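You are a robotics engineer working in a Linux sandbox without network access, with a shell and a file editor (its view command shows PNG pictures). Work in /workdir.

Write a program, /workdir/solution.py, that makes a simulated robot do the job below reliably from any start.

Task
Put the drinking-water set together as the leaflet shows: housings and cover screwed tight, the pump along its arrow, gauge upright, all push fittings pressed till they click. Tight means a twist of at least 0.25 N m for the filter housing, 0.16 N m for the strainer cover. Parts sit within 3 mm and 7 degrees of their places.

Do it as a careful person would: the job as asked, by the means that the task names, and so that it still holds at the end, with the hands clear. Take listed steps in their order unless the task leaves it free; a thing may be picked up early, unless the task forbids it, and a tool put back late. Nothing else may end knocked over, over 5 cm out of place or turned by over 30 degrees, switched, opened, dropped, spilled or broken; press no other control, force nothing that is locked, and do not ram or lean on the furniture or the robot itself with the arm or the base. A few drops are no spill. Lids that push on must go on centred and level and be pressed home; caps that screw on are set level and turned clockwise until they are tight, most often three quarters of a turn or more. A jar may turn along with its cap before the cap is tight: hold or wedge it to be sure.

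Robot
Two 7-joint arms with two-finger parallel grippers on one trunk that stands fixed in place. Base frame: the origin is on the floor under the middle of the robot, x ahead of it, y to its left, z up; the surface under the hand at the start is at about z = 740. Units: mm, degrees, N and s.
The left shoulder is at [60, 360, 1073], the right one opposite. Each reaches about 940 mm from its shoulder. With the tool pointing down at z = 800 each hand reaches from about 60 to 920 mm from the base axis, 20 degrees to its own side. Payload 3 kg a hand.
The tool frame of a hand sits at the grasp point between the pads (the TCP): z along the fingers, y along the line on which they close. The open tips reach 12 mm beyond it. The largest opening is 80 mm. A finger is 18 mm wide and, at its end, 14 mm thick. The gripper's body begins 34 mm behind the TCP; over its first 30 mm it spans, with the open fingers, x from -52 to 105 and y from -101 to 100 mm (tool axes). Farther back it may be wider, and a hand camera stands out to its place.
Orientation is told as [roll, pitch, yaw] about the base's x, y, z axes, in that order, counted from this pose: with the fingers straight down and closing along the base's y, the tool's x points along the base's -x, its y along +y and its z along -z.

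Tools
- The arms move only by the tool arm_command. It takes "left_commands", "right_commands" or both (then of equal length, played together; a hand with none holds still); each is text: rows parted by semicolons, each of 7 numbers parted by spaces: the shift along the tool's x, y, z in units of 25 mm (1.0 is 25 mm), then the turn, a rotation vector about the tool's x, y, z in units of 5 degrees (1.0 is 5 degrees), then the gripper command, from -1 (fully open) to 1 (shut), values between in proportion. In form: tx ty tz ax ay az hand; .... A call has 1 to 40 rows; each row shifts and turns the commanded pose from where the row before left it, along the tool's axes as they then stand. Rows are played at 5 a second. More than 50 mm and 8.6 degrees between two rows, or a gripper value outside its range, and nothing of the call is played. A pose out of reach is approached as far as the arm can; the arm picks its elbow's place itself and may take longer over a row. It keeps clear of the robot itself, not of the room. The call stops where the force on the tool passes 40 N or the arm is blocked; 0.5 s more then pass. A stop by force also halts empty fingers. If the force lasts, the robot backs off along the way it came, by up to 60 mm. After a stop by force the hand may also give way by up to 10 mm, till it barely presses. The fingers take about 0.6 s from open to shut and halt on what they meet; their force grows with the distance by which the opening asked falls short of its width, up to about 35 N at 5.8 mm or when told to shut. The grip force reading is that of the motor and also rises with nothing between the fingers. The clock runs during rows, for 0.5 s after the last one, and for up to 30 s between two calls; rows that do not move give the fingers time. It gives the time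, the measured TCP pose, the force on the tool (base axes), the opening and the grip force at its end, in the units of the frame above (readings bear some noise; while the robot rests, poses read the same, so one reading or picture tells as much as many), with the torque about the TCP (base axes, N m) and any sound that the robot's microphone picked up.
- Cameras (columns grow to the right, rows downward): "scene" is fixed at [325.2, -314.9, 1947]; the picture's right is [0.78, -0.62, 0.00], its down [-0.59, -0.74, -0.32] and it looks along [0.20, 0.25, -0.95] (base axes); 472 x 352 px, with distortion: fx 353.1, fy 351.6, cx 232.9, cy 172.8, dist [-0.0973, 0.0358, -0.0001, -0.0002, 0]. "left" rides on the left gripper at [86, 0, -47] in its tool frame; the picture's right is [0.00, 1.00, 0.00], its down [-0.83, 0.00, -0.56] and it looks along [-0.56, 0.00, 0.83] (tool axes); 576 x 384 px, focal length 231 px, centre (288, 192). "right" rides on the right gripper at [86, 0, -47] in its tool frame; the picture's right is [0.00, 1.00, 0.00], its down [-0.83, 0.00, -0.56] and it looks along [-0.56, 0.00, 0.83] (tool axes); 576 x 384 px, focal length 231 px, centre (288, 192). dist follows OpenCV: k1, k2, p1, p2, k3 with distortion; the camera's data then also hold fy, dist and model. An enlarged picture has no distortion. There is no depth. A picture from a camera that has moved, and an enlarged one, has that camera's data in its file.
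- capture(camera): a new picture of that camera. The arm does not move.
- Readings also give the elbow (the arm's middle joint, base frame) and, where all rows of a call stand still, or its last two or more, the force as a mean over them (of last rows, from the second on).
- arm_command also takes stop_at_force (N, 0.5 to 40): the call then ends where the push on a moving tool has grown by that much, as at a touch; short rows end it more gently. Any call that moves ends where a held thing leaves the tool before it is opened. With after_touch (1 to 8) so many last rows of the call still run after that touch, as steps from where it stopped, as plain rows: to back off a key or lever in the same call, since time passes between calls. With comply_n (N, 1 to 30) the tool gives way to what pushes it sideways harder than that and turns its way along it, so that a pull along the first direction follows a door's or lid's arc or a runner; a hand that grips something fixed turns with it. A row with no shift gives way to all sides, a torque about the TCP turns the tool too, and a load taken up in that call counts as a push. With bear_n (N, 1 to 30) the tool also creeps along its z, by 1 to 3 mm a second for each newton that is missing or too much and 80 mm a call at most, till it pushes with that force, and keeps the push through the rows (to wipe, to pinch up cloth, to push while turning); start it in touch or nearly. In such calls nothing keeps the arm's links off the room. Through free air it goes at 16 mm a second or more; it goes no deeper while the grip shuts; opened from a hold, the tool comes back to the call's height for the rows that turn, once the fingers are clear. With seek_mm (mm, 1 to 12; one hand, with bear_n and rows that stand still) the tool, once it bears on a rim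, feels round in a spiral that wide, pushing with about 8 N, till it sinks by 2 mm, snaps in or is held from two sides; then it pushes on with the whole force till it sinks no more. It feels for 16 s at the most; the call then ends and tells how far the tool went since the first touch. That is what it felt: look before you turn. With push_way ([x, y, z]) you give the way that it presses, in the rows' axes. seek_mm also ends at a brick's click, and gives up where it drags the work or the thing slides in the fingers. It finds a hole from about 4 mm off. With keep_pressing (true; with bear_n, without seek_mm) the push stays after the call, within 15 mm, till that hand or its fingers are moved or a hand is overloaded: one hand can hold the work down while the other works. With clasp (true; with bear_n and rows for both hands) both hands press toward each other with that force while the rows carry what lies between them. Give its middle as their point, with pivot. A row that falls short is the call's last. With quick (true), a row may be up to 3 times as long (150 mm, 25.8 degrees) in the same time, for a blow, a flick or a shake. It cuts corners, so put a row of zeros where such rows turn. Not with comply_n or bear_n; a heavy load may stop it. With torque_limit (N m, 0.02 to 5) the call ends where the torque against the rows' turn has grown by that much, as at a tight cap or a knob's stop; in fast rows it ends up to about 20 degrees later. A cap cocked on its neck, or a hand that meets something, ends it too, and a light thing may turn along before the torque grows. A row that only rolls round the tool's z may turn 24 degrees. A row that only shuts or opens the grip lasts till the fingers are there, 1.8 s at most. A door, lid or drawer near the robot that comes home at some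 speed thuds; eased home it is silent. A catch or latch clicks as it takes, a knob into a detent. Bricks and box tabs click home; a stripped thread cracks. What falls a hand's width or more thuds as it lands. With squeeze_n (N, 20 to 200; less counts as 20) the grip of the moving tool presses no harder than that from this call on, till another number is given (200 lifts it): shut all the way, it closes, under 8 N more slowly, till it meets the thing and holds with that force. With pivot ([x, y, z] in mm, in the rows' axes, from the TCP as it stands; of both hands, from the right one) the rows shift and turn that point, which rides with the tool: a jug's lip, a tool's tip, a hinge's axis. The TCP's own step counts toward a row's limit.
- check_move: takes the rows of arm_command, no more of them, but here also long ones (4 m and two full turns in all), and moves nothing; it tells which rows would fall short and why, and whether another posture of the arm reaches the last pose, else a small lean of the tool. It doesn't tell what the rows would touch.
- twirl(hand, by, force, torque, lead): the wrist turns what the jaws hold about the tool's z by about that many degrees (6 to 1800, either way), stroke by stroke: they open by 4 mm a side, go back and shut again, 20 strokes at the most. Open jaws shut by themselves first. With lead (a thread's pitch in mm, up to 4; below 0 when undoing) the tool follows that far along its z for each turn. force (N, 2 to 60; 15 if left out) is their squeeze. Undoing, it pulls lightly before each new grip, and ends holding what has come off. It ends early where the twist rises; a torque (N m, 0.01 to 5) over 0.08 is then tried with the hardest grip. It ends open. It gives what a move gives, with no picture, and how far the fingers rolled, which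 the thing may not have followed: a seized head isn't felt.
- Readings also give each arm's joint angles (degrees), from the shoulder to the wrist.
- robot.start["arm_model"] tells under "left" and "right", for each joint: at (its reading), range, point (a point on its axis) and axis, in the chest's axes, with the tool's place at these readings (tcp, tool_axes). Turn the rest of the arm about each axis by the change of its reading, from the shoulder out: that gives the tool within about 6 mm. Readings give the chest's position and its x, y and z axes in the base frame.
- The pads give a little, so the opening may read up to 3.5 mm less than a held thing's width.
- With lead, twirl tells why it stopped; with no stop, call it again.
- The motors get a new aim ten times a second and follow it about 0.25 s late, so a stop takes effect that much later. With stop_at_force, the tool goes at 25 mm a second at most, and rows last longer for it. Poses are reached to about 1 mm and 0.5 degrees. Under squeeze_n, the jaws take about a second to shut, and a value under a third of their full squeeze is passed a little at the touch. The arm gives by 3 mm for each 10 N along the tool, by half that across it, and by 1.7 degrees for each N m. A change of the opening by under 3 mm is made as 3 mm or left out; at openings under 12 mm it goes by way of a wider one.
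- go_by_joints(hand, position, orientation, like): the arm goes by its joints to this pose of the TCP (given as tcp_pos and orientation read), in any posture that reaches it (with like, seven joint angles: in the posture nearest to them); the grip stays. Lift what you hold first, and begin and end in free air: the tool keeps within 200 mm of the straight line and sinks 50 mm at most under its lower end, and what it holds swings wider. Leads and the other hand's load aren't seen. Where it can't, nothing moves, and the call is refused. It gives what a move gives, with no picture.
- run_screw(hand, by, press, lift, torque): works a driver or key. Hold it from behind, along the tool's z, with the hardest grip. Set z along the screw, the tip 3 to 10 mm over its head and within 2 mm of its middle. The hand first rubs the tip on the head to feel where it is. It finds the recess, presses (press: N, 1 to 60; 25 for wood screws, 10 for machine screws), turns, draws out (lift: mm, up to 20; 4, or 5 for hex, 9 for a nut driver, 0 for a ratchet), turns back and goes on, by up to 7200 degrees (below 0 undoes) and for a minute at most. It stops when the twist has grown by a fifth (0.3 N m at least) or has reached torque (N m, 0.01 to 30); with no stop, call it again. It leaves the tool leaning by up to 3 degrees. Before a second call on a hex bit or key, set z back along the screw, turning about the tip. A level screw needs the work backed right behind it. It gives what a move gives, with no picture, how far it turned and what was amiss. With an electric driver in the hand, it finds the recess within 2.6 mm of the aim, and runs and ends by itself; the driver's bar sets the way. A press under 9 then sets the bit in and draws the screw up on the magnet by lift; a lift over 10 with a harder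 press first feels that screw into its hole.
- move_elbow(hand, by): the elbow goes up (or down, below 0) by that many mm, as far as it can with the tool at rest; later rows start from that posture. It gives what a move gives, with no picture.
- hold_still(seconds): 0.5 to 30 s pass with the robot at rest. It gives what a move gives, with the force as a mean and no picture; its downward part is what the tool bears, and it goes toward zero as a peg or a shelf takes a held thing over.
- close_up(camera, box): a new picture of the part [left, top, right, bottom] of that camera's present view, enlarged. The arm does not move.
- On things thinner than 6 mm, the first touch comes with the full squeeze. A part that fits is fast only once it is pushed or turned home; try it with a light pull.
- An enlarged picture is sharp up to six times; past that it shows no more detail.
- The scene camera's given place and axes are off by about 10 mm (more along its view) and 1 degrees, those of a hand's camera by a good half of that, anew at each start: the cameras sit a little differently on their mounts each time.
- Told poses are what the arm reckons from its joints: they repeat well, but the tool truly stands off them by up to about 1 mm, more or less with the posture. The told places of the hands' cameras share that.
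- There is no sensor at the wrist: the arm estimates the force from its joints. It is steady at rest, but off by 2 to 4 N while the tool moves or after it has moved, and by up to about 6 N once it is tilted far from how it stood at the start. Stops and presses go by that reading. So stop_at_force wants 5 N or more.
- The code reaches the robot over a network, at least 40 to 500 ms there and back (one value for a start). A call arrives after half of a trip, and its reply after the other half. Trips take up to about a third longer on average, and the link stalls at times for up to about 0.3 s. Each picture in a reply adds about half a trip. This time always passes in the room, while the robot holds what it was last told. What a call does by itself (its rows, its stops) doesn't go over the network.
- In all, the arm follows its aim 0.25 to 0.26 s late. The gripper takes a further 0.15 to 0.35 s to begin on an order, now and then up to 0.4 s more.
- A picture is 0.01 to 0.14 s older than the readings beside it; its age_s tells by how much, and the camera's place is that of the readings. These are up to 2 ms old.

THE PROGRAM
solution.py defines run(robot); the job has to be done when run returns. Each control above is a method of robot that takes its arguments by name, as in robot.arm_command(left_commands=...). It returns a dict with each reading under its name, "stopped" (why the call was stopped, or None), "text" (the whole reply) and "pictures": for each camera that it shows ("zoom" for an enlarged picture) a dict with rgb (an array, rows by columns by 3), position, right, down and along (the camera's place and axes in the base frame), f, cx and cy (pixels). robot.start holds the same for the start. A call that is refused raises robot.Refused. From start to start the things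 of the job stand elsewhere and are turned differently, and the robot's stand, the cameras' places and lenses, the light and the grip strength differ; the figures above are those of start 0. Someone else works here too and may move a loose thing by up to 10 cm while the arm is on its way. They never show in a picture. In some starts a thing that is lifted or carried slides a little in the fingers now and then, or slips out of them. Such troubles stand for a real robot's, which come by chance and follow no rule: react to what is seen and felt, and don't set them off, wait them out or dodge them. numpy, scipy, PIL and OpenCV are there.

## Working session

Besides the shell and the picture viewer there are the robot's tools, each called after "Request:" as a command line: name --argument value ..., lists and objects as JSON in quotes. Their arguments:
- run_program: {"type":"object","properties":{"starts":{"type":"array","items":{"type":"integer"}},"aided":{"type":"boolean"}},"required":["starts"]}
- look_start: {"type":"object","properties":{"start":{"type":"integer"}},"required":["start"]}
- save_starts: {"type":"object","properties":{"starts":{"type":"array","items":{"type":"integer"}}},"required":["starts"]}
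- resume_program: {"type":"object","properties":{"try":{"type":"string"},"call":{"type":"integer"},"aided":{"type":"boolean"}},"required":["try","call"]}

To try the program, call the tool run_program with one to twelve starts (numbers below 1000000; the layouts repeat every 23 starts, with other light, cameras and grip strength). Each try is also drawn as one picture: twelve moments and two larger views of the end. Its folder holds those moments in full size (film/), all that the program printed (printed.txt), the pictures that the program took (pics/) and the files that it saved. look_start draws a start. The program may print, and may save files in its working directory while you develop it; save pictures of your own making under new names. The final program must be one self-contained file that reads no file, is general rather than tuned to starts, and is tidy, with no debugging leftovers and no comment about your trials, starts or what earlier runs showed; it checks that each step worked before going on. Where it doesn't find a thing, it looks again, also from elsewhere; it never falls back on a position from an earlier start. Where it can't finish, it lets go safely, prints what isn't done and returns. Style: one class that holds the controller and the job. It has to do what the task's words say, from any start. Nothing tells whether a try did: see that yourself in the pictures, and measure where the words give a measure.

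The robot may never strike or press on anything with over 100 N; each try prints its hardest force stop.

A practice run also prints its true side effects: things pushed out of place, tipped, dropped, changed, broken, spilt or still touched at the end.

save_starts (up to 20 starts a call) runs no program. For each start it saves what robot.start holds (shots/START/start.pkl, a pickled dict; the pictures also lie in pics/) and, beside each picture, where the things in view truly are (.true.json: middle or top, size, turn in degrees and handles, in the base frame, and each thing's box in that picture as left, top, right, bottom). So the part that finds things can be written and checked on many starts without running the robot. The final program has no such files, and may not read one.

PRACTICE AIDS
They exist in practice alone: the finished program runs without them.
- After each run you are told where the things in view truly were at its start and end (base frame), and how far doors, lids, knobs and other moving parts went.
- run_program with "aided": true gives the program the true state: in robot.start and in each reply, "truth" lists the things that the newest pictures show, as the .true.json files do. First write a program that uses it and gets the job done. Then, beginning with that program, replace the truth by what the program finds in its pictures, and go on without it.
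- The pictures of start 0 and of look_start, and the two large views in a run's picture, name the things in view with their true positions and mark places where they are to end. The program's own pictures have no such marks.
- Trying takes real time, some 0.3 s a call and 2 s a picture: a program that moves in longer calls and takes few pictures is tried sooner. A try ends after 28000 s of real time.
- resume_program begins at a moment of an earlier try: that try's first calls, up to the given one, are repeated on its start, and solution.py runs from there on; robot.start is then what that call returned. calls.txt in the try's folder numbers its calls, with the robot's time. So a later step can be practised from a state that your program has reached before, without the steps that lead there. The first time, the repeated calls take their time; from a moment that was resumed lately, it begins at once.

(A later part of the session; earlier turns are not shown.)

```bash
        self.line(shifted(self.tool(), 55 * Z), 15)
        return tight

    def press(self, thing, step):
        """Presses a fitting home with the shut fingertips; tells whether it clicked."""
        leans = [np.eye(3)] + [turn(tilt * axis) for tilt in (6, 12, 20) for axis in (X, -X, Y, -Y)]
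        axes = np.array([turn(yaw * Z) @ DOWN @ lean for yaw in range(0, 360, 15) for lean in leans])
        tilts = angle_between(axes[:, :, 2], -Z)
        for y in (-27.5, 27.5) if thing.sort is LINK else (0.0,):
            top = carry(self.goal_of(step, step.seat), (0, y, thing.sort.shape.hull[:, 2].max()))
            tools = pose(top - 12.3 * axes[:, :, 2], axes)
            tool = tools[self.go_to_best(tools, 0.0, self.others(thing), tilts / 6, above=20)]
            plate = self.sight_seat(self.zoom(top - 25 * Z, 60, thing), step, thing)
            tool = plate @ inverse(self.plates["right"]) @ tool
            self.settle(shifted(tool, 15 * Z))
            self.line(shifted(tool, -4 * Z), 2, stop_at_force=6)
            clicks = self.clicks
            for force in (14, 22, 30):
                if self.clicks == clicks:
                    self.play(np.zeros((8, 6)), bear_n=force, push_way=(-self.tool()[2, :3]).tolist())
            self.line(shifted(self.tool(), 25 * Z), 10)
        return self.clicks > 0

    # ------------------------------------------------------------ the job

    def carry_out(self, move):
        """Makes a move; after a mishap the hand is emptied and lifted."""
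        try:
            return move.act(move)
        except RuntimeError as mishap:
            print(mishap)
            if self.held:
                self.set_down()
            self.line(shifted(self.tool(), 40 * Z))
            return False

    def set_down(self):
        """Puts the held thing on the table as it is."""
        thing, axes = self.held.thing, (self.tool() @ inverse(self.held.grip))[:3, :3]
        spots = lay_poses(height_maps(self.others(thing)), thing.sort)
        tools = np.array([resting(thing.sort.shape, axes, spot[:3, 3], TABLE) for spot in spots]) @ self.held.grip
        only = np.array([[0.0 if hand == self.hand else np.inf] for hand in SIDES])
        tool = tools[self.go_to_best(tools, self.openings[self.hand], self.others(thing), only, above=20)]
        self.lower(tool, 20, False)
        thing.frame = self.tool() @ inverse(self.held.grip)
        self.let_go(min(80.0, float(self.read("grip_width")) + 20))

    def clear_the_back(self):
        """Brings forward the parts that the growing set would shut in."""
        fixed = [thing for thing in self.others() if not thing.loose]
        for thing in sorted((thing for thing in self.others() if thing.loose), key=lambda thing: -thing.sort.shape.reach):
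            step = last_step(thing.sort)
            for _ in range(7):
                if thing.lost or pick_cost(fixed + self.built_before(step), thing) < min(pick_cost(fixed, thing), 20) + 3:
                    break
                move = self.next_move([thing], step, lay=True)
                if move is None:
                    break
                self.carry_out(move)

    def mount(self, step):
        """Does one step of the leaflet; tells whether it is done."""
        for _ in range(14):
            things = [thing for thing in self.things if thing.sort is step.sort and thing.loose]
            if all(thing.lost for thing in things):
                self.seek(things[0])
            move = self.next_move([thing for thing in things if not thing.lost], step)
            if move is None:
                return False
            self.clicks = 0
            if self.carry_out(move):
                done = step.finish is None or getattr(self, step.finish)(move.thing, step)
                move.thing.frame, move.thing.loose = self.goal_of(step, step.seat), False
                return done
        return False

    def run(self):
        undone = list(STEPS)
        try:
            self.survey()
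            self.clear_the_back()
            for step in STEPS:
                if self.mount(step):
                    undone = [other for other in undone if other is not step]
                    print(f"{step.sort.name}: in place")
            self.go(PARKS[self.hand])
        except (RuntimeError, self.robot.Refused) as trouble:
            print(f"stopped: {trouble}")
        print("not done: " + ", ".join(step.sort.name for step in undone) if undone else "the set is together")


def run(robot):
    Assembler(robot).run()
EOF
python3 - <<'EOF'
s=open('/workdir/src/10_geom.py').read()
s=s.replace('''def heading(''','''def is_near(a, b, distance, angle):
    """Whether two poses differ by no more than a distance and an angle."""
    return norm(a[:3, 3] - b[:3, 3]) <= distance and norm(turn_of(a[:3, :3].T @ b[:3, :3])) <= angle


def heading(''')
open('/workdir/src/10_geom.py','w').write(s)
s=open('/workdir/src/50_arm.py').read()
s=s.replace("def rows_through(poses, grip, stride=45.0, swing=8.0):\n    \"\"\"Command rows that lead straight from each pose to the next.\"\"\"","def rows_through(poses, stride, swing=8.0):\n    \"\"\"The shifts and turns of command rows that lead straight from each pose to the next.\"\"\"").replace("*(twist / count / 5), grip])","*(twist / count / 5)])")
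s=s.replace('''CAMERA_AT, CAMERA_TILT = np.array([86.0, 0.0, -47.0]), 34.2
''','''def straight_pieces(places):
    """The ends of the fewest like pieces of a way, none of which bulges or sags much."""
    for count in (1, 2, 3, 4, 6):
        ends = np.linspace(0, len(places) - 1, count + 1).astype(int)
        pieces = [places[a:b + 1] for a, b in zip(ends, ends[1:])]
        if all(norm(piece - np.linspace(piece[0], piece[-1], len(piece))).max() < 160 and piece[:, 2].min() > piece[[0, -1], 2].min() - 35
               for piece in pieces):
            break
    return ends[1:]


CAMERA_TILT, FOCAL, PICTURE = 34.2, 231.0, np.array([576, 384])
CAMERA = pose((86, 0, -47), turn(-CAMERA_TILT * Y) @ turn(90 * Z))
''').replace("axes @ CAMERA_AT","axes @ CAMERA[:3, 3]")
open('/workdir/src/50_arm.py','w').write(s)
s=open('/workdir/src/20_models.py').read()
s=s.replace("holds=holds, lays=lays, squeeze=squeeze)","holds=holds, lays=lays, squeeze=squeeze, plain=0.22 if model.clear else 0.3)")
s=s.replace("spins: how often it repeats about its z; level: what it is expected on; holds: its grasps.","spins: how often it repeats about its z; level: what it is expected on; holds: its grasps;\n    plain: the share of its edges that has to show for it to count as seen.")
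s=s.replace('''def finger_solids(''','''THREAD_PITCH = 3.0


def last_step(sort):
    return [step for step in STEPS if step.sort is sort][-1]


def finger_solids(''').replace("GAUGE_SOCKET))])\n\n\nTHREAD","GAUGE_SOCKET))])\nTHREAD")
open('/workdir/src/20_models.py','w').write(s)
s=open('/workdir/src/70_job.py').read()
s=s.replace("is_near(leg.hold.frame, spun_like(self.held.grip, leg.hold.frame, thing.sort), 5, 5)","is_near(leg.hold.frame, self.held.grip, 5, 5)")
s=s.replace("is_near(seat, spun_like(thing.frame, seat, thing.sort), 4, 5)","is_near(seat, thing.frame, 4, 5)")
s=s.replace('''                grip = inverse(thing.frame) @ tool @ pose((inverse(tool) @ self.tool())[:3, 3] * (1, 0, 1))
''','''                grip = hold.frame @ pose((inverse(tool) @ self.tool())[:3, 3] * (1, 0, 1))
''')
s=s.replace("if other.sort in (BASE, LEAFLET, BOARD)]","if other.sort.name in (BASE.name, LEAFLET.name, BOARD.name)]")
s=s.replace("for earlier in STEPS[:STEPS.index(step)]]","for earlier in STEPS[:step.number]]")
open('/workdir/src/70_job.py','w').write(s)
s=open('/workdir/src/20_models.py').read()
s=s.replace("THREAD_PITCH = 3.0\n","STEPS = [Record(**vars(step), number=number) for number, step in enumerate(STEPS)]\nTHREAD_PITCH = 3.0\n")
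open('/workdir/src/20_models.py','w').write(s)
EOF
cat > dev/sim.py <<'EOF'
import sys; sys.path.insert(0,'/workdir/dev')
from lib import *
K={k.name:k for k in [BASE,LEAFLET,BOARD,RING,RACK,PUMP,*CARTRIDGES,LINK,*TAILS,GAUGE,MESH,HOUSING,COVER]}
def desc(t): return '%d%s%s'%(round(angle_between(t[:3,2],-Z)),'' if abs(t[2,0])<.05 else 'h' if t[2,0]>0 else 'l','r' if abs(t[2,1])>.1 else '')
def nm(s): return s.name[:2]+s.name.split()[-1][:2]
class S(Assembler):
    out=''
    def bring(s,l):
        s.hand=l.hand; l.thing.frame=l.target
        if l.cost>4.5 or not l.last: s.out+=' %s:%s%s>%s(%.0f)%s'%(nm(l.thing.sort),l.hand[0].upper(),desc(l.tool),desc(l.target@l.hold.frame),l.cost,'.'*int(l.last))
        return l.last
    def shove(s,p):
        s.out+=' PUSH %s %s%s o%d %s(%.0f)'%(nm(p.thing.sort),p.hand[0].upper(),desc(p.tool),p.opening,(p.target-p.thing.frame)[:2,3].round(),p.cost); p.thing.frame=p.target
    def screw(s,*a): return True
    press=screw
for n in sys.argv[1:]:
    t0=time.time(); s=S(Record(start={})); F=pickle.load(open('/workdir/dev/found/%s.pkl'%n,'rb'))
    for name,f in F: s.note(K[name],f)
    s.plates={h:dict(F)['base plate'] for h in SIDES}; s.floor=TABLE; s.clear_the_back(); s.out+=' ||'
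    for st in STEPS:
        if not s.mount(st):
            th=[x for x in s.things if x.sort is st.sort and x.loose][0]; s.out+=' FAIL %s%s'%(nm(th.sort),th.frame[:2,3].round()); th.loose=False; th.frame=s.goal_of(st,st.seat)
    print(n,'%.0fs'%(time.time()-t0),s.out,flush=True)
EOF
mkdir -p dev/found; python3 - <<'EOF'
import pickle,glob
cal=pickle.load(open('/workdir/dev/cal.pkl','rb'))
for (D,h),v in cal.items():
    if h=='right' and glob.glob('/tmp/found_%s.pkl'%D.split('_')[-1]):
        n=D.split('start')[-1]; pickle.dump([('base plate',v[0])]+pickle.load(open('/tmp/found_start%s.pkl'%n,'rb')),open('/workdir/dev/found/%s.pkl'%n,'wb'))
EOF
(timeout 550 python3 dev/sim.py 1 12 13 18 2 20 > /tmp/a.txt 2>&1 &  timeout 550 python3 dev/sim.py 22 3 5 6 7 > /tmp/b.txt 2>&1; wait); cat /tmp/a.txt /tmp/b.txt
```

```text
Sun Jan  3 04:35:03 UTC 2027
# ---------------------------------------------------------------- room for the hand

MAP_CORNER, MAP_CELL, MAP_SIZE = np.array([100.0, -900.0]), 2.0, (600, 900)
MARGINS, MARGIN_COSTS = (2, 4, 8, 16), (np.inf, 2.0, 1.0, 0.3)
LEG_COST, LIFT = 5.0, 110.0
1 24s  PUSH fiho R12l o0 [  4. -40.](5) || fiho:L0>0(7) fiho:R29lr>65h(9). lipi:R18h>18h(7) blta:R0>0(7)
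12 15s  || fiho:L50hr>48h(13) blta:R0>0(10) grta:R34h>56l(5).
13 16s  pupu:R15h>15h(8) || fiho:R0>0(7) fiho:R0>0(7)
18 19s  PUSH fiho R28hr o0 [  3. 100.](6) || fiho:R29hr>65l(10). fiho:L25l>65h(9). blta:R0>0(6)
2 10s  fiho:R15r>0(10) stco:L15l>15h(11) || lipi:R34h>56l(5).
20 10s  fiho:R29lr>25l(12) || lipi:R40h>40h(10) blta:R0>0(11)
22 18s  PUSH lipi R12l o80 [  9. -18.](5) lipi:R18h>18h(10) stco:R25h>25h(10) || seri:L15h>15h(20) seri:R0>0(7). fiho:L25h>25h(10) lipi:R34l>56h(5). blta:R0>0(7)
3 25s  fiho:R0>0(7) PUSH fiho R28r o80 [-99.  13.](10) blta:R0>0(7) || fiho:R50hr>42l(6). stco:L0>0(7) lipi:R0>0(7)
5 21s  lipi:R18h>18h(11) || fiho:L50hr>42l(6). fiho:R0>0(8) stco:L50hr>42l(6). lipi:R0>0(8) blta:R18l>18l(9)
6 22s  || FAIL fiho[871.  22.] blta:R0>0(6)
7 16s  || fiho:R35h>55l(5). fiho:R29hr>25h(13) lipi:R34h>56l(5). blta:R0>0(7) gaga:R0>0(16)
```

```bash
cd /workdir && ls && wc -l src/*.py
```

```text
__pycache__
dev
pics
runs
shots
solution.py
src
start0
   13 src/00_head.py
  194 src/10_geom.py
  166 src/20_models.py
  138 src/30_fit.py
  268 src/40_find.py
  101 src/50_arm.py
  215 src/60_room.py
  531 src/70_job.py
 1626 total
```

```bash
cd /workdir && cat src/0*.py src/1*.py src/2*.py
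```

```text
"""Puts the drinking-water set together as its leaflet shows.

Parts are found and measured by fitting their shapes to the hand cameras' pictures. A small planner
picks grasps, and regrasps on the table, that the arms reach without touching anything else.
Units are mm, degrees and N; poses are 4 x 4 matrices in the base frame.
"""
from types import SimpleNamespace as Record

import cv2
import numpy as np
from scipy.optimize import least_squares
from scipy.spatial.transform import Rotation

# ---------------------------------------------------------------- poses

X, Y, Z = np.eye(3)
DOWN = np.diag([-1.0, 1.0, -1.0])


def turn(vector):
    """Rotation matrix (or matrices) of a rotation vector in degrees."""
    return Rotation.from_rotvec(np.radians(vector)).as_matrix()


def turn_of(matrix):
    return np.degrees(Rotation.from_matrix(matrix).as_rotvec())


def pose(place=(0, 0, 0), axes=np.eye(3)):
    place, axes = np.asarray(place, float), np.asarray(axes, float)
    result = np.zeros(np.broadcast_shapes(place.shape[:-1], axes.shape[:-2]) + (4, 4))
    result[..., :3, :3], result[..., :3, 3], result[..., 3, 3] = axes, place, 1
    return result


def inverse(frame):
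    axes = np.swapaxes(frame[..., :3, :3], -1, -2)
    return pose(-(axes @ frame[..., :3, 3:])[..., 0], axes)


def carry(frame, points):
    """Points of a frame (or of each of many frames) in the frame's parent."""
    points = np.asarray(points, float)
    place = frame[..., :3, 3] if points.ndim == 1 else frame[..., None, :3, 3]
    return points @ np.swapaxes(frame[..., :3, :3], -1, -2) + place


def shifted(frame, by):
    return pose(frame[..., :3, 3] + by, frame[..., :3, :3])


def nudge(step):
    """The small motion [shift, turn]."""
    return pose(step[:3], turn(step[3:6]))


def norm(vectors):
    return np.linalg.norm(vectors, axis=-1)


def unit(vectors):
    return vectors / np.maximum(norm(vectors), 1e-9)[..., None]


def angle_between(a, b):
    return np.degrees(np.arccos(np.clip(np.sum(unit(a) * unit(b), -1), -1, 1)))


def is_near(a, b, distance, angle):
    """Whether two poses differ by no more than a distance and an angle."""
    return norm(a[:3, 3] - b[:3, 3]) <= distance and norm(turn_of(a[:3, :3].T @ b[:3, :3])) <= angle


def heading(vector):
    return np.degrees(np.arctan2(vector[..., 1], vector[..., 0]))


def wrap(angle):
    return (angle + 180) % 360 - 180


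# ---------------------------------------------------------------- shapes

def rod(colour, radius, start, end, at=(0, 0), axis=2, taper=None, rims=(0, 1)):
    """A cylinder along a main axis; with taper, the radius at its end, a cone."""
    radii = radius, radius if taper is None else taper
    centre = np.insert(np.array(at, float), axis, (start + end) / 2)
    half = np.insert(np.full(2, float(max(radii))), axis, (end - start) / 2)
    ends = [circle(radii[i], np.insert(np.array(at, float), axis, (start, end)[i]), axis) for i in (0, 1)]
    return Record(colour=colour, centre=centre, half=half, axis=axis, radii=radii,
                  rims=[ends[i] for i in rims], corners=np.vstack(ends))


def block(colour, xs, ys, zs):
    low, high = np.array([xs, ys, zs], float).T
    corners = np.where(np.indices((2, 2, 2)).reshape(3, -1).T, high, low)
    return Record(colour=colour, centre=(low + high) / 2, half=(high - low) / 2, axis=None, corners=corners)


def circle(radius, centre, axis=2, count=24):
    angles = np.linspace(0, 2 * np.pi, count, endpoint=False)
    return np.insert(radius * np.c_[np.cos(angles), np.sin(angles)], axis, 0, axis=1) + centre


def spot(colour, radius, centre, facing=1):
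    """A round mark or hole on a level face."""
    return Record(colour=colour, corners=circle(radius, centre), facing=facing, round=True)


def patch(colour, corners, height):
    """A flat mark on an upper face."""
    corners = np.array([(x, y, height) for x, y in corners], float)
    return Record(colour=colour, corners=corners, facing=1, round=False)


def along_line(a, b, spacing):
    count = max(2, int(round(norm(b - a) / spacing)))
    return a + (np.arange(count)[:, None] + 0.5) / count * (b - a), np.tile(unit(b - a), (count, 1))


def along_circle(corners, spacing):
    centre = corners.mean(0)
    u, v = corners[0] - centre, corners[len(corners) // 4] - centre
    angles = np.linspace(0, 2 * np.pi, max(10, int(round(2 * np.pi * norm(u) / spacing))), endpoint=False)[:, None]
    return centre + np.cos(angles) * u + np.sin(angles) * v, unit(np.cos(angles) * v - np.sin(angles) * u)


def shape(solids, marks=(), spacing=2.0, clear=False):
    """A rigid thing of solids and flat marks, with points and tangents along its fixed edges."""
    edges = []
    for solid in solids:
        if solid.axis is None:
            edges += [along_line(solid.corners[i], solid.corners[i | bit], spacing)
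                      for i in range(8) for bit in (1, 2, 4) if not i & bit]
        else:
            edges += [along_circle(rim, spacing) for rim in solid.rims]
    for mark in marks:
        mark.bearer = np.argmin([distance_to([solid], mark.corners).max() for solid in solids])
        if mark.round:
            edges.append(along_circle(mark.corners, spacing))
        else:
            edges += [along_line(a, b, spacing) for a, b in zip(mark.corners, np.roll(mark.corners, 1, 0))]
    hull = np.vstack([solid.corners for solid in solids])
    low, high = hull.min(0), hull.max(0)
    return Record(solids=solids, marks=marks, spacing=spacing, clear=clear, hull=hull,
                  middle=(low + high) / 2, reach=norm(hull - (low + high) / 2).max(),
                  points=np.vstack([e[0] for e in edges]), tangents=np.vstack([e[1] for e in edges]))


def crossing(solid, starts, rays, shrink=0.0):
    """How far along each ray it enters a solid and how far it leaves it; it misses where the first is greater."""
    starts, rays, half = starts - solid.centre, rays + 1e-7, np.maximum(solid.half - shrink, 0.05)
    a, b = (-half - starts) / rays, (half - starts) / rays
    enter, leave = np.minimum(a, b).max(-1), np.maximum(a, b).min(-1)
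    if solid.axis is not None:
        s, d = np.delete(starts, solid.axis, -1), np.delete(rays, solid.axis, -1)
        square = (d * d).sum(-1)
        nearest = -(s * d).sum(-1) / square
        room = (min(solid.radii) - shrink) ** 2 - ((s + nearest[..., None] * d) ** 2).sum(-1)
        span = np.sign(room) * np.sqrt(np.abs(room) / square)
        enter, leave = np.maximum(enter, nearest - span), np.minimum(leave, nearest + span)
    return enter, leave


def hidden(solids, points, eye):
    """Which points have one of the solids between themselves and the eye."""
    result = np.zeros(len(points), bool)
    for solid in solids:
        enter, leave = crossing(solid, points, eye - points, 0.3)
        result |= np.maximum(enter, 0) < np.minimum(leave, 1)
    return result


def outline(model, eye):
    """Points and tangents of a shape's edges and of its round solids' flanks as seen from the eye."""
    points, tangents = [model.points], [model.tangents]
    for solid in model.solids:
        if solid.axis is None or solid.half[solid.axis] < 0.9:
            continue
        axis = np.eye(3)[solid.axis]
        toward = (eye - solid.centre) * (1 - axis)
        cosine = np.mean(solid.radii) / max(norm(toward), 1e-6)
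        if cosine < 0.9:
            for side in (-1, 1):
                out = cosine * unit(toward) + side * np.sqrt(1 - cosine ** 2) * np.cross(axis, unit(toward))
                line = along_line(solid.centre - axis * solid.half + solid.radii[0] * out,
                                  solid.centre + axis * solid.half + solid.radii[1] * out, model.spacing)
                points.append(line[0])
                tangents.append(line[1])
    return np.vstack(points), np.vstack(tangents)


def distance_to(solids, points):
    """Signed distance of points from the nearest of the solids."""
    result = np.full(points.shape[:-1], np.inf)
    for solid in solids:
        offset = np.abs(points - solid.centre)
        if solid.axis is None:
            excess = offset - solid.half
        else:
            u, v = (i for i in range(3) if i != solid.axis)
            excess = np.stack([np.hypot(offset[..., u], offset[..., v]) - max(solid.radii),
                               offset[..., solid.axis] - solid.half[solid.axis]], -1)
        result = np.minimum(result, norm(np.maximum(excess, 0)) + np.minimum(excess.max(-1), 0))
    return result


# ---------------------------------------------------------------- the set

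TABLE = 740.0
PLATE_TOP = TABLE + 23
BACK, FRONT = 42.0, -45.0
HEADS = [(BACK, 88.0), (BACK, 0.0), (BACK, -88.0)]
STRAINER, GAUGE_SOCKET, INLET, OUTLET = (FRONT, 137.0), (FRONT, -140.0), (BACK, 152.0), (BACK, -152.0)
RISERS = [(FRONT, 83.0), (FRONT, -83.0)]


def arrow(x, half, neck, barb, shaft, height):
    """A red arrow that points along -y."""
    side = [(x + barb, -neck), (x + shaft, -neck), (x + shaft, half)]
    return patch("red", [(x, -half)] + side + [(2 * x - u, v) for u, v in side[::-1]], height)


def plate_shape():
    """The base plate: origin in the middle of its top, x away from the robot."""
    solids = [block("white", (-84.5, 84.5), (-179.3, 179.3), (-23, 0))]
    marks = []
    for at in HEADS:
        solids += [rod("white", 21, 0, 21, at), rod("white", 5, 21, 36, at, rims=()),
                   rod("white", 5, 36, 39, at, taper=3, rims=(1,))]
    solids += [rod("white", 13.9, 0, 12.6, STRAINER), rod("white", 8, 12.6, 24, STRAINER, rims=()),
               rod("white", 8, 24, 27, STRAINER, taper=6.2, rims=(1,))]
    for at, height in ((INLET, 20), (OUTLET, 20), (GAUGE_SOCKET, 20), (RISERS[0], 50), (RISERS[1], 50)):
        solids.append(rod("grey", 8.8, 0, height, at))
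        marks.append(spot("black", 4.8, (*at, height)))
    for side in (-1, 1):
        solids += [block("grey", sorted((FRONT + side * 23, FRONT + side * 26)), (-47, 47), (0, 8)),
                   block("grey", (FRONT - 23, FRONT + 23), sorted((side * 44, side * 47)), (0, 8))]
    return shape(solids, marks, 3.0)


def tube_shape(colour, radius, bore, height, side=None, hole="black"):
    solids = [rod(side or colour, radius, 0, height)]
    marks = [spot(colour, radius, (0, 0, height)), spot(colour, radius, (0, 0, 0), -1)] if side else []
    return shape(solids, marks + [spot(hole, bore, (0, 0, height)), spot(hole, bore, (0, 0, 0), -1)])


def cup_shape(radius, bore, height):
    return shape([rod("clear", radius, 0, height - 2.3), rod("clear", radius, height - 2.3, height, taper=radius - 3.6, rims=(1,)),
                  rod("clear", bore, 0, height - 4.9)], clear=True)


def stem(at=(0, 0)):
    return [rod("white", 3.3, 0, 2.2, at, taper=4.6), rod("white", 4.6, 2.2, 14, at, rims=(1,))]


def pump_shape():
    solids = [block("black", (-22, 22), (-43, 43), (0, 4)), block("black", (-17.5, 17.5), (10, 42), (4, 30)),
              rod("grey", 13, -40, 10, (0, 19.5), axis=1), block("black", (-11, 11), (-40, 40), (29, 36))]
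    solids += [rod("grey", 9, 36, 50, (0, y)) for y in (-28, 28)]
    marks = [spot("black", 4.9, (0, y, 50)) for y in (-28, 28)]
    marks += [patch("white", [(-9.3, -17.3), (9.3, -17.3), (9.3, 17.3), (-9.3, 17.3)], 36), arrow(0, 15.4, 1.8, 8.1, 2.5, 36)]
    return shape(solids, marks)


def link_shape():
    solids = [rod("blue", 5, -13.4, 13.4, (0, 30), axis=1, rims=())]
    for side in (-1, 1):
        at = (0, side * 27.5)
        solids += stem(at) + [rod("white", 8, 14, 36.7, at), rod("white", 8, 36.7, 39, at, taper=5.5, rims=(1,)),
                              rod("white", 7.5, *sorted((side * 13.4, side * 27.5)), (0, 30), axis=1, rims=(int(side < 0),))]
    return shape(solids, spacing=1.5)


def tail_shape(colour):
    barbs = [rod(colour, 5.5, z, z + 5, taper=4.4) for z in (32, 37, 42)]
    return shape(stem() + [rod(colour, 9, 14, 28), rod(colour, 4.4, 28, 32, rims=(0,))] + barbs, spacing=1.0)


def gauge_shape():
    solids = stem() + [rod("grey", 7, 14, 22.5), rod("black", 19, 22.5, 37.5), rod("black", 19, 37.5, 39, taper=17.1, rims=())]
    label = patch("blue", [(-15.2, -4.8), (-10.2, -4.8), (-10.2, 4.8), (-15.2, 4.8)], 39)
    needle = patch("black", [(0.4, 0.4), (-0.4, -0.4), (-11.2, 10.6), (-10.6, 11.2)], 39)
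    return shape(solids, [spot("white", 17.1, (0, 0, 39)), spot("black", 2, (0, 0, 39)), label, needle], 1.2)


PLATE = plate_shape()
UPRIGHT, LYING, OVERTURNED = np.eye(3), turn(90 * Y), turn(180 * Y)


def grasps(width, opening, ways, offset=0.0, turns=(0,), roll=0, cost=0.0, ease=10):
    """Tool poses in a part's frame. ways: leans from the part's axis, each with the TCP's height on that axis.

    From leans of 35 degrees on, the TCP stands off the axis, so that the fingertips clear the table when the part lies.
    """
    return [Record(frame=pose(axes=turn(spin * Z)) @ pose((-offset * (lean > 35), 0, height), turn(-lean * Y) @ DOWN @ turn((flip + roll) * Z)),
                   width=width, opening=opening, release=min(width + ease, opening), cost=cost)
            for lean, height in ways for spin in turns for flip in (0, 180)]


def kind(name, model, rests, spins=1, level=TABLE, solids=None, holds=(), lays=1, squeeze=200):
    """A sort of thing.

    rests: the ways it can lie, the usual one first; lays: how many of them it may be put down in;
    spins: how often it repeats about its z; level: what it is expected on; holds: its grasps;
    plain: the share of its edges that has to show for it to count as seen.
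    """
    return Record(name=name, shape=model, rests=rests, spins=spins, level=level, solids=solids or model.solids,
                  holds=holds, lays=lays, squeeze=squeeze, plain=0.22 if model.clear else 0.3)


ROUND = 24
BASE = kind("base plate", PLATE, [UPRIGHT], solids=PLATE.solids + [block("white", (-14, 14), (-205, 205), (-23, -15))])
LEAFLET = kind("leaflet", shape([block("paper", (0, 1), (-211, 211), (0, 302))], spacing=6), [turn(30 * Y)],
               solids=[block("paper", (-2, 14), (-216, 216), (-2, 306))])
BOARD = kind("board", shape([block("wood", (-48.5, 48.5), (-101.5, 101.5), (0, 17))], spacing=4), [UPRIGHT], 2)
RACK = kind("rack", shape([block("wood", (-123, 123), ys, (0, 8)) for ys in ((-15, -9), (9, 15))], spacing=4), [UPRIGHT], 2)
RING = kind("seal ring", tube_shape("red", 29, 22.8, 5, hole="grey"), [UPRIGHT], ROUND, TABLE + 8,
            holds=grasps(42, 70, [(0, 6.2), (15, 8), (30, 9), (44, 9)], ease=24) + grasps(42, 70, [(0, 13.6), (15, 15.5)], cost=6, ease=24))
CARTRIDGES = [kind(colour + " cartridge", tube_shape(colour, 17, 5.56, 70, side), [UPRIGHT, LYING], ROUND, squeeze=20,
                   holds=grasps(34, 54, [(0, 55), (15, 55), (30, 55), (45, 54), (58, 52), (90, 35)])
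                   + grasps(34, 43, [(0, 60), (20, 62), (45, 60), (90, 35), (125, 16)], 4, cost=2))
              for colour, side in (("white", "grey"), ("black", None), ("orange", None))]
HOUSING = kind("filter housing", cup_shape(27.5, 23, 105), [LYING, UPRIGHT, OVERTURNED], ROUND, lays=2,
               holds=grasps(55, 78, [(0, 88), (20, 88), (42, 86), (55, 84), (90, 52)])
               + grasps(55, 66, [(42, 86), (65, 80), (90, 52), (90, 25), (90, 80), (115, 25), (138, 19)], 6, cost=2))
MESH = kind("strainer mesh", tube_shape("black", 11.4, 8.8, 34), [UPRIGHT, LYING], ROUND, squeeze=20,
            holds=grasps(23, 44, [(0, 27), (15, 28), (30, 29), (45, 26), (90, 17)], 5.5)
            + grasps(23, 31, [(0, 36), (20, 37), (45, 31), (90, 17), (130, 10)], 5.5, cost=2))
COVER = kind("strainer cover", cup_shape(20, 15, 56), [LYING, UPRIGHT, OVERTURNED], ROUND, lays=2,
             holds=grasps(40, 62, [(0, 46), (20, 44), (42, 42), (55, 40), (90, 28)])
             + grasps(40, 50, [(42, 42), (65, 36), (90, 28), (115, 20), (138, 14)], 6, cost=2) + grasps(56, 70, [(90, 28)], 13, roll=90, cost=3))
PUMP = kind("pump", pump_shape(), [UPRIGHT, turn(99 * Y), turn(-99 * Y)],
            holds=grasps(74, 80, [(0, 46)]) + grasps(74, 80, [(15, 48), (30, 49), (48, 49)], turns=(0, 180), cost=0.5)
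            + grasps(22, 48, [(0, 42), (15, 43), (30, 44)], turns=(90, -90), cost=2))
LINK = kind("link pipe", link_shape(), [LYING, UPRIGHT, OVERTURNED], 2,
            holds=grasps(71, 80, [(0, 30), (40, 28), (48, 28), (56, 28), (72, 27), (108, 24), (130, 23)], 9) + grasps(71, 80, [(90, 26)], 6)
            + grasps(12, 28, [(90, 30)], 6, roll=90, cost=2) + grasps(12, 28, [(90, 30)], 10, turns=(-35, -18, 18, 35), roll=90, cost=3))
TAILS = [kind(colour + " hose tail", tail_shape(colour), [LYING, UPRIGHT, OVERTURNED], ROUND,
              holds=grasps(18, 40, [(0, 30), (40, 25), (48, 25), (56, 25), (72, 23), (108, 20), (130, 19)], 8) + grasps(18, 40, [(90, 21)], 5)
              + grasps(18, 26, [(45, 25), (90, 21), (130, 19)], 8, cost=2) + grasps(47, 60, [(90, 23.5)], 9, roll=90, cost=3))
         for colour in ("blue", "green")]
GAUGE = kind("gauge", gauge_shape(), [UPRIGHT, OVERTURNED, LYING, turn(55 * Y)],
             holds=grasps(38, 58, [(0, 33)], turns=range(0, 180, 15)) + grasps(38, 58, [(18, 34), (34, 35), (50, 35)], turns=range(0, 360, 20), cost=0.3)
             + grasps(38, 58, [(90, 30), (140, 28)], cost=2))


def fitting(sort, at, seat, entry, finish=None, torque=0.0, release=None):
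    """A step of the leaflet. Heights of the part's foot over the plate: at home, at first contact and where it is let go."""
    return Record(sort=sort, at=at, seat=seat, entry=entry, finish=finish, torque=torque, release=seat if release is None else release)


STEPS = ([fitting(RING, at, 0, 39, release=19) for at in HEADS]
         + [fitting(sort, at, 21, 39) for sort, at in zip(CARTRIDGES, HEADS)]
         + [fitting(HOUSING, at, 6, 91, "screw", 0.5, release=15) for at in HEADS]
         + [fitting(MESH, STRAINER, 15, 27), fitting(COVER, STRAINER, 1, 49, "screw", 0.35, release=10), fitting(PUMP, (FRONT, 0), 2, 8)]
         + [fitting(LINK, (FRONT, y), 37, 52, "press", release=41) for y in (55.5, -55.5)]
         + [fitting(sort, at, 6, 20, "press", release=10) for sort, at in zip(TAILS + [GAUGE], (INLET, OUTLET, GAUGE_SOCKET))])
STEPS = [Record(**vars(step), number=number) for number, step in enumerate(STEPS)]
THREAD_PITCH = 3.0


def last_step(sort):
    return [step for step in STEPS if step.sort is sort][-1]


def finger_solids(opening, margin=0.0):
    """The two fingers in the tool's frame."""
    return [block("hand", (-width - margin, width + margin), sorted((side * (opening / 2 + inner - margin), side * (opening / 2 + outer + margin))),
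                  (back - margin, front + margin))
            for side in (-1, 1) for width, inner, outer, back, front in ((9, 0, 14, -8, 12), (10, 2, 21, -22, -8), (11, 7, 27, -36, -22))]
```

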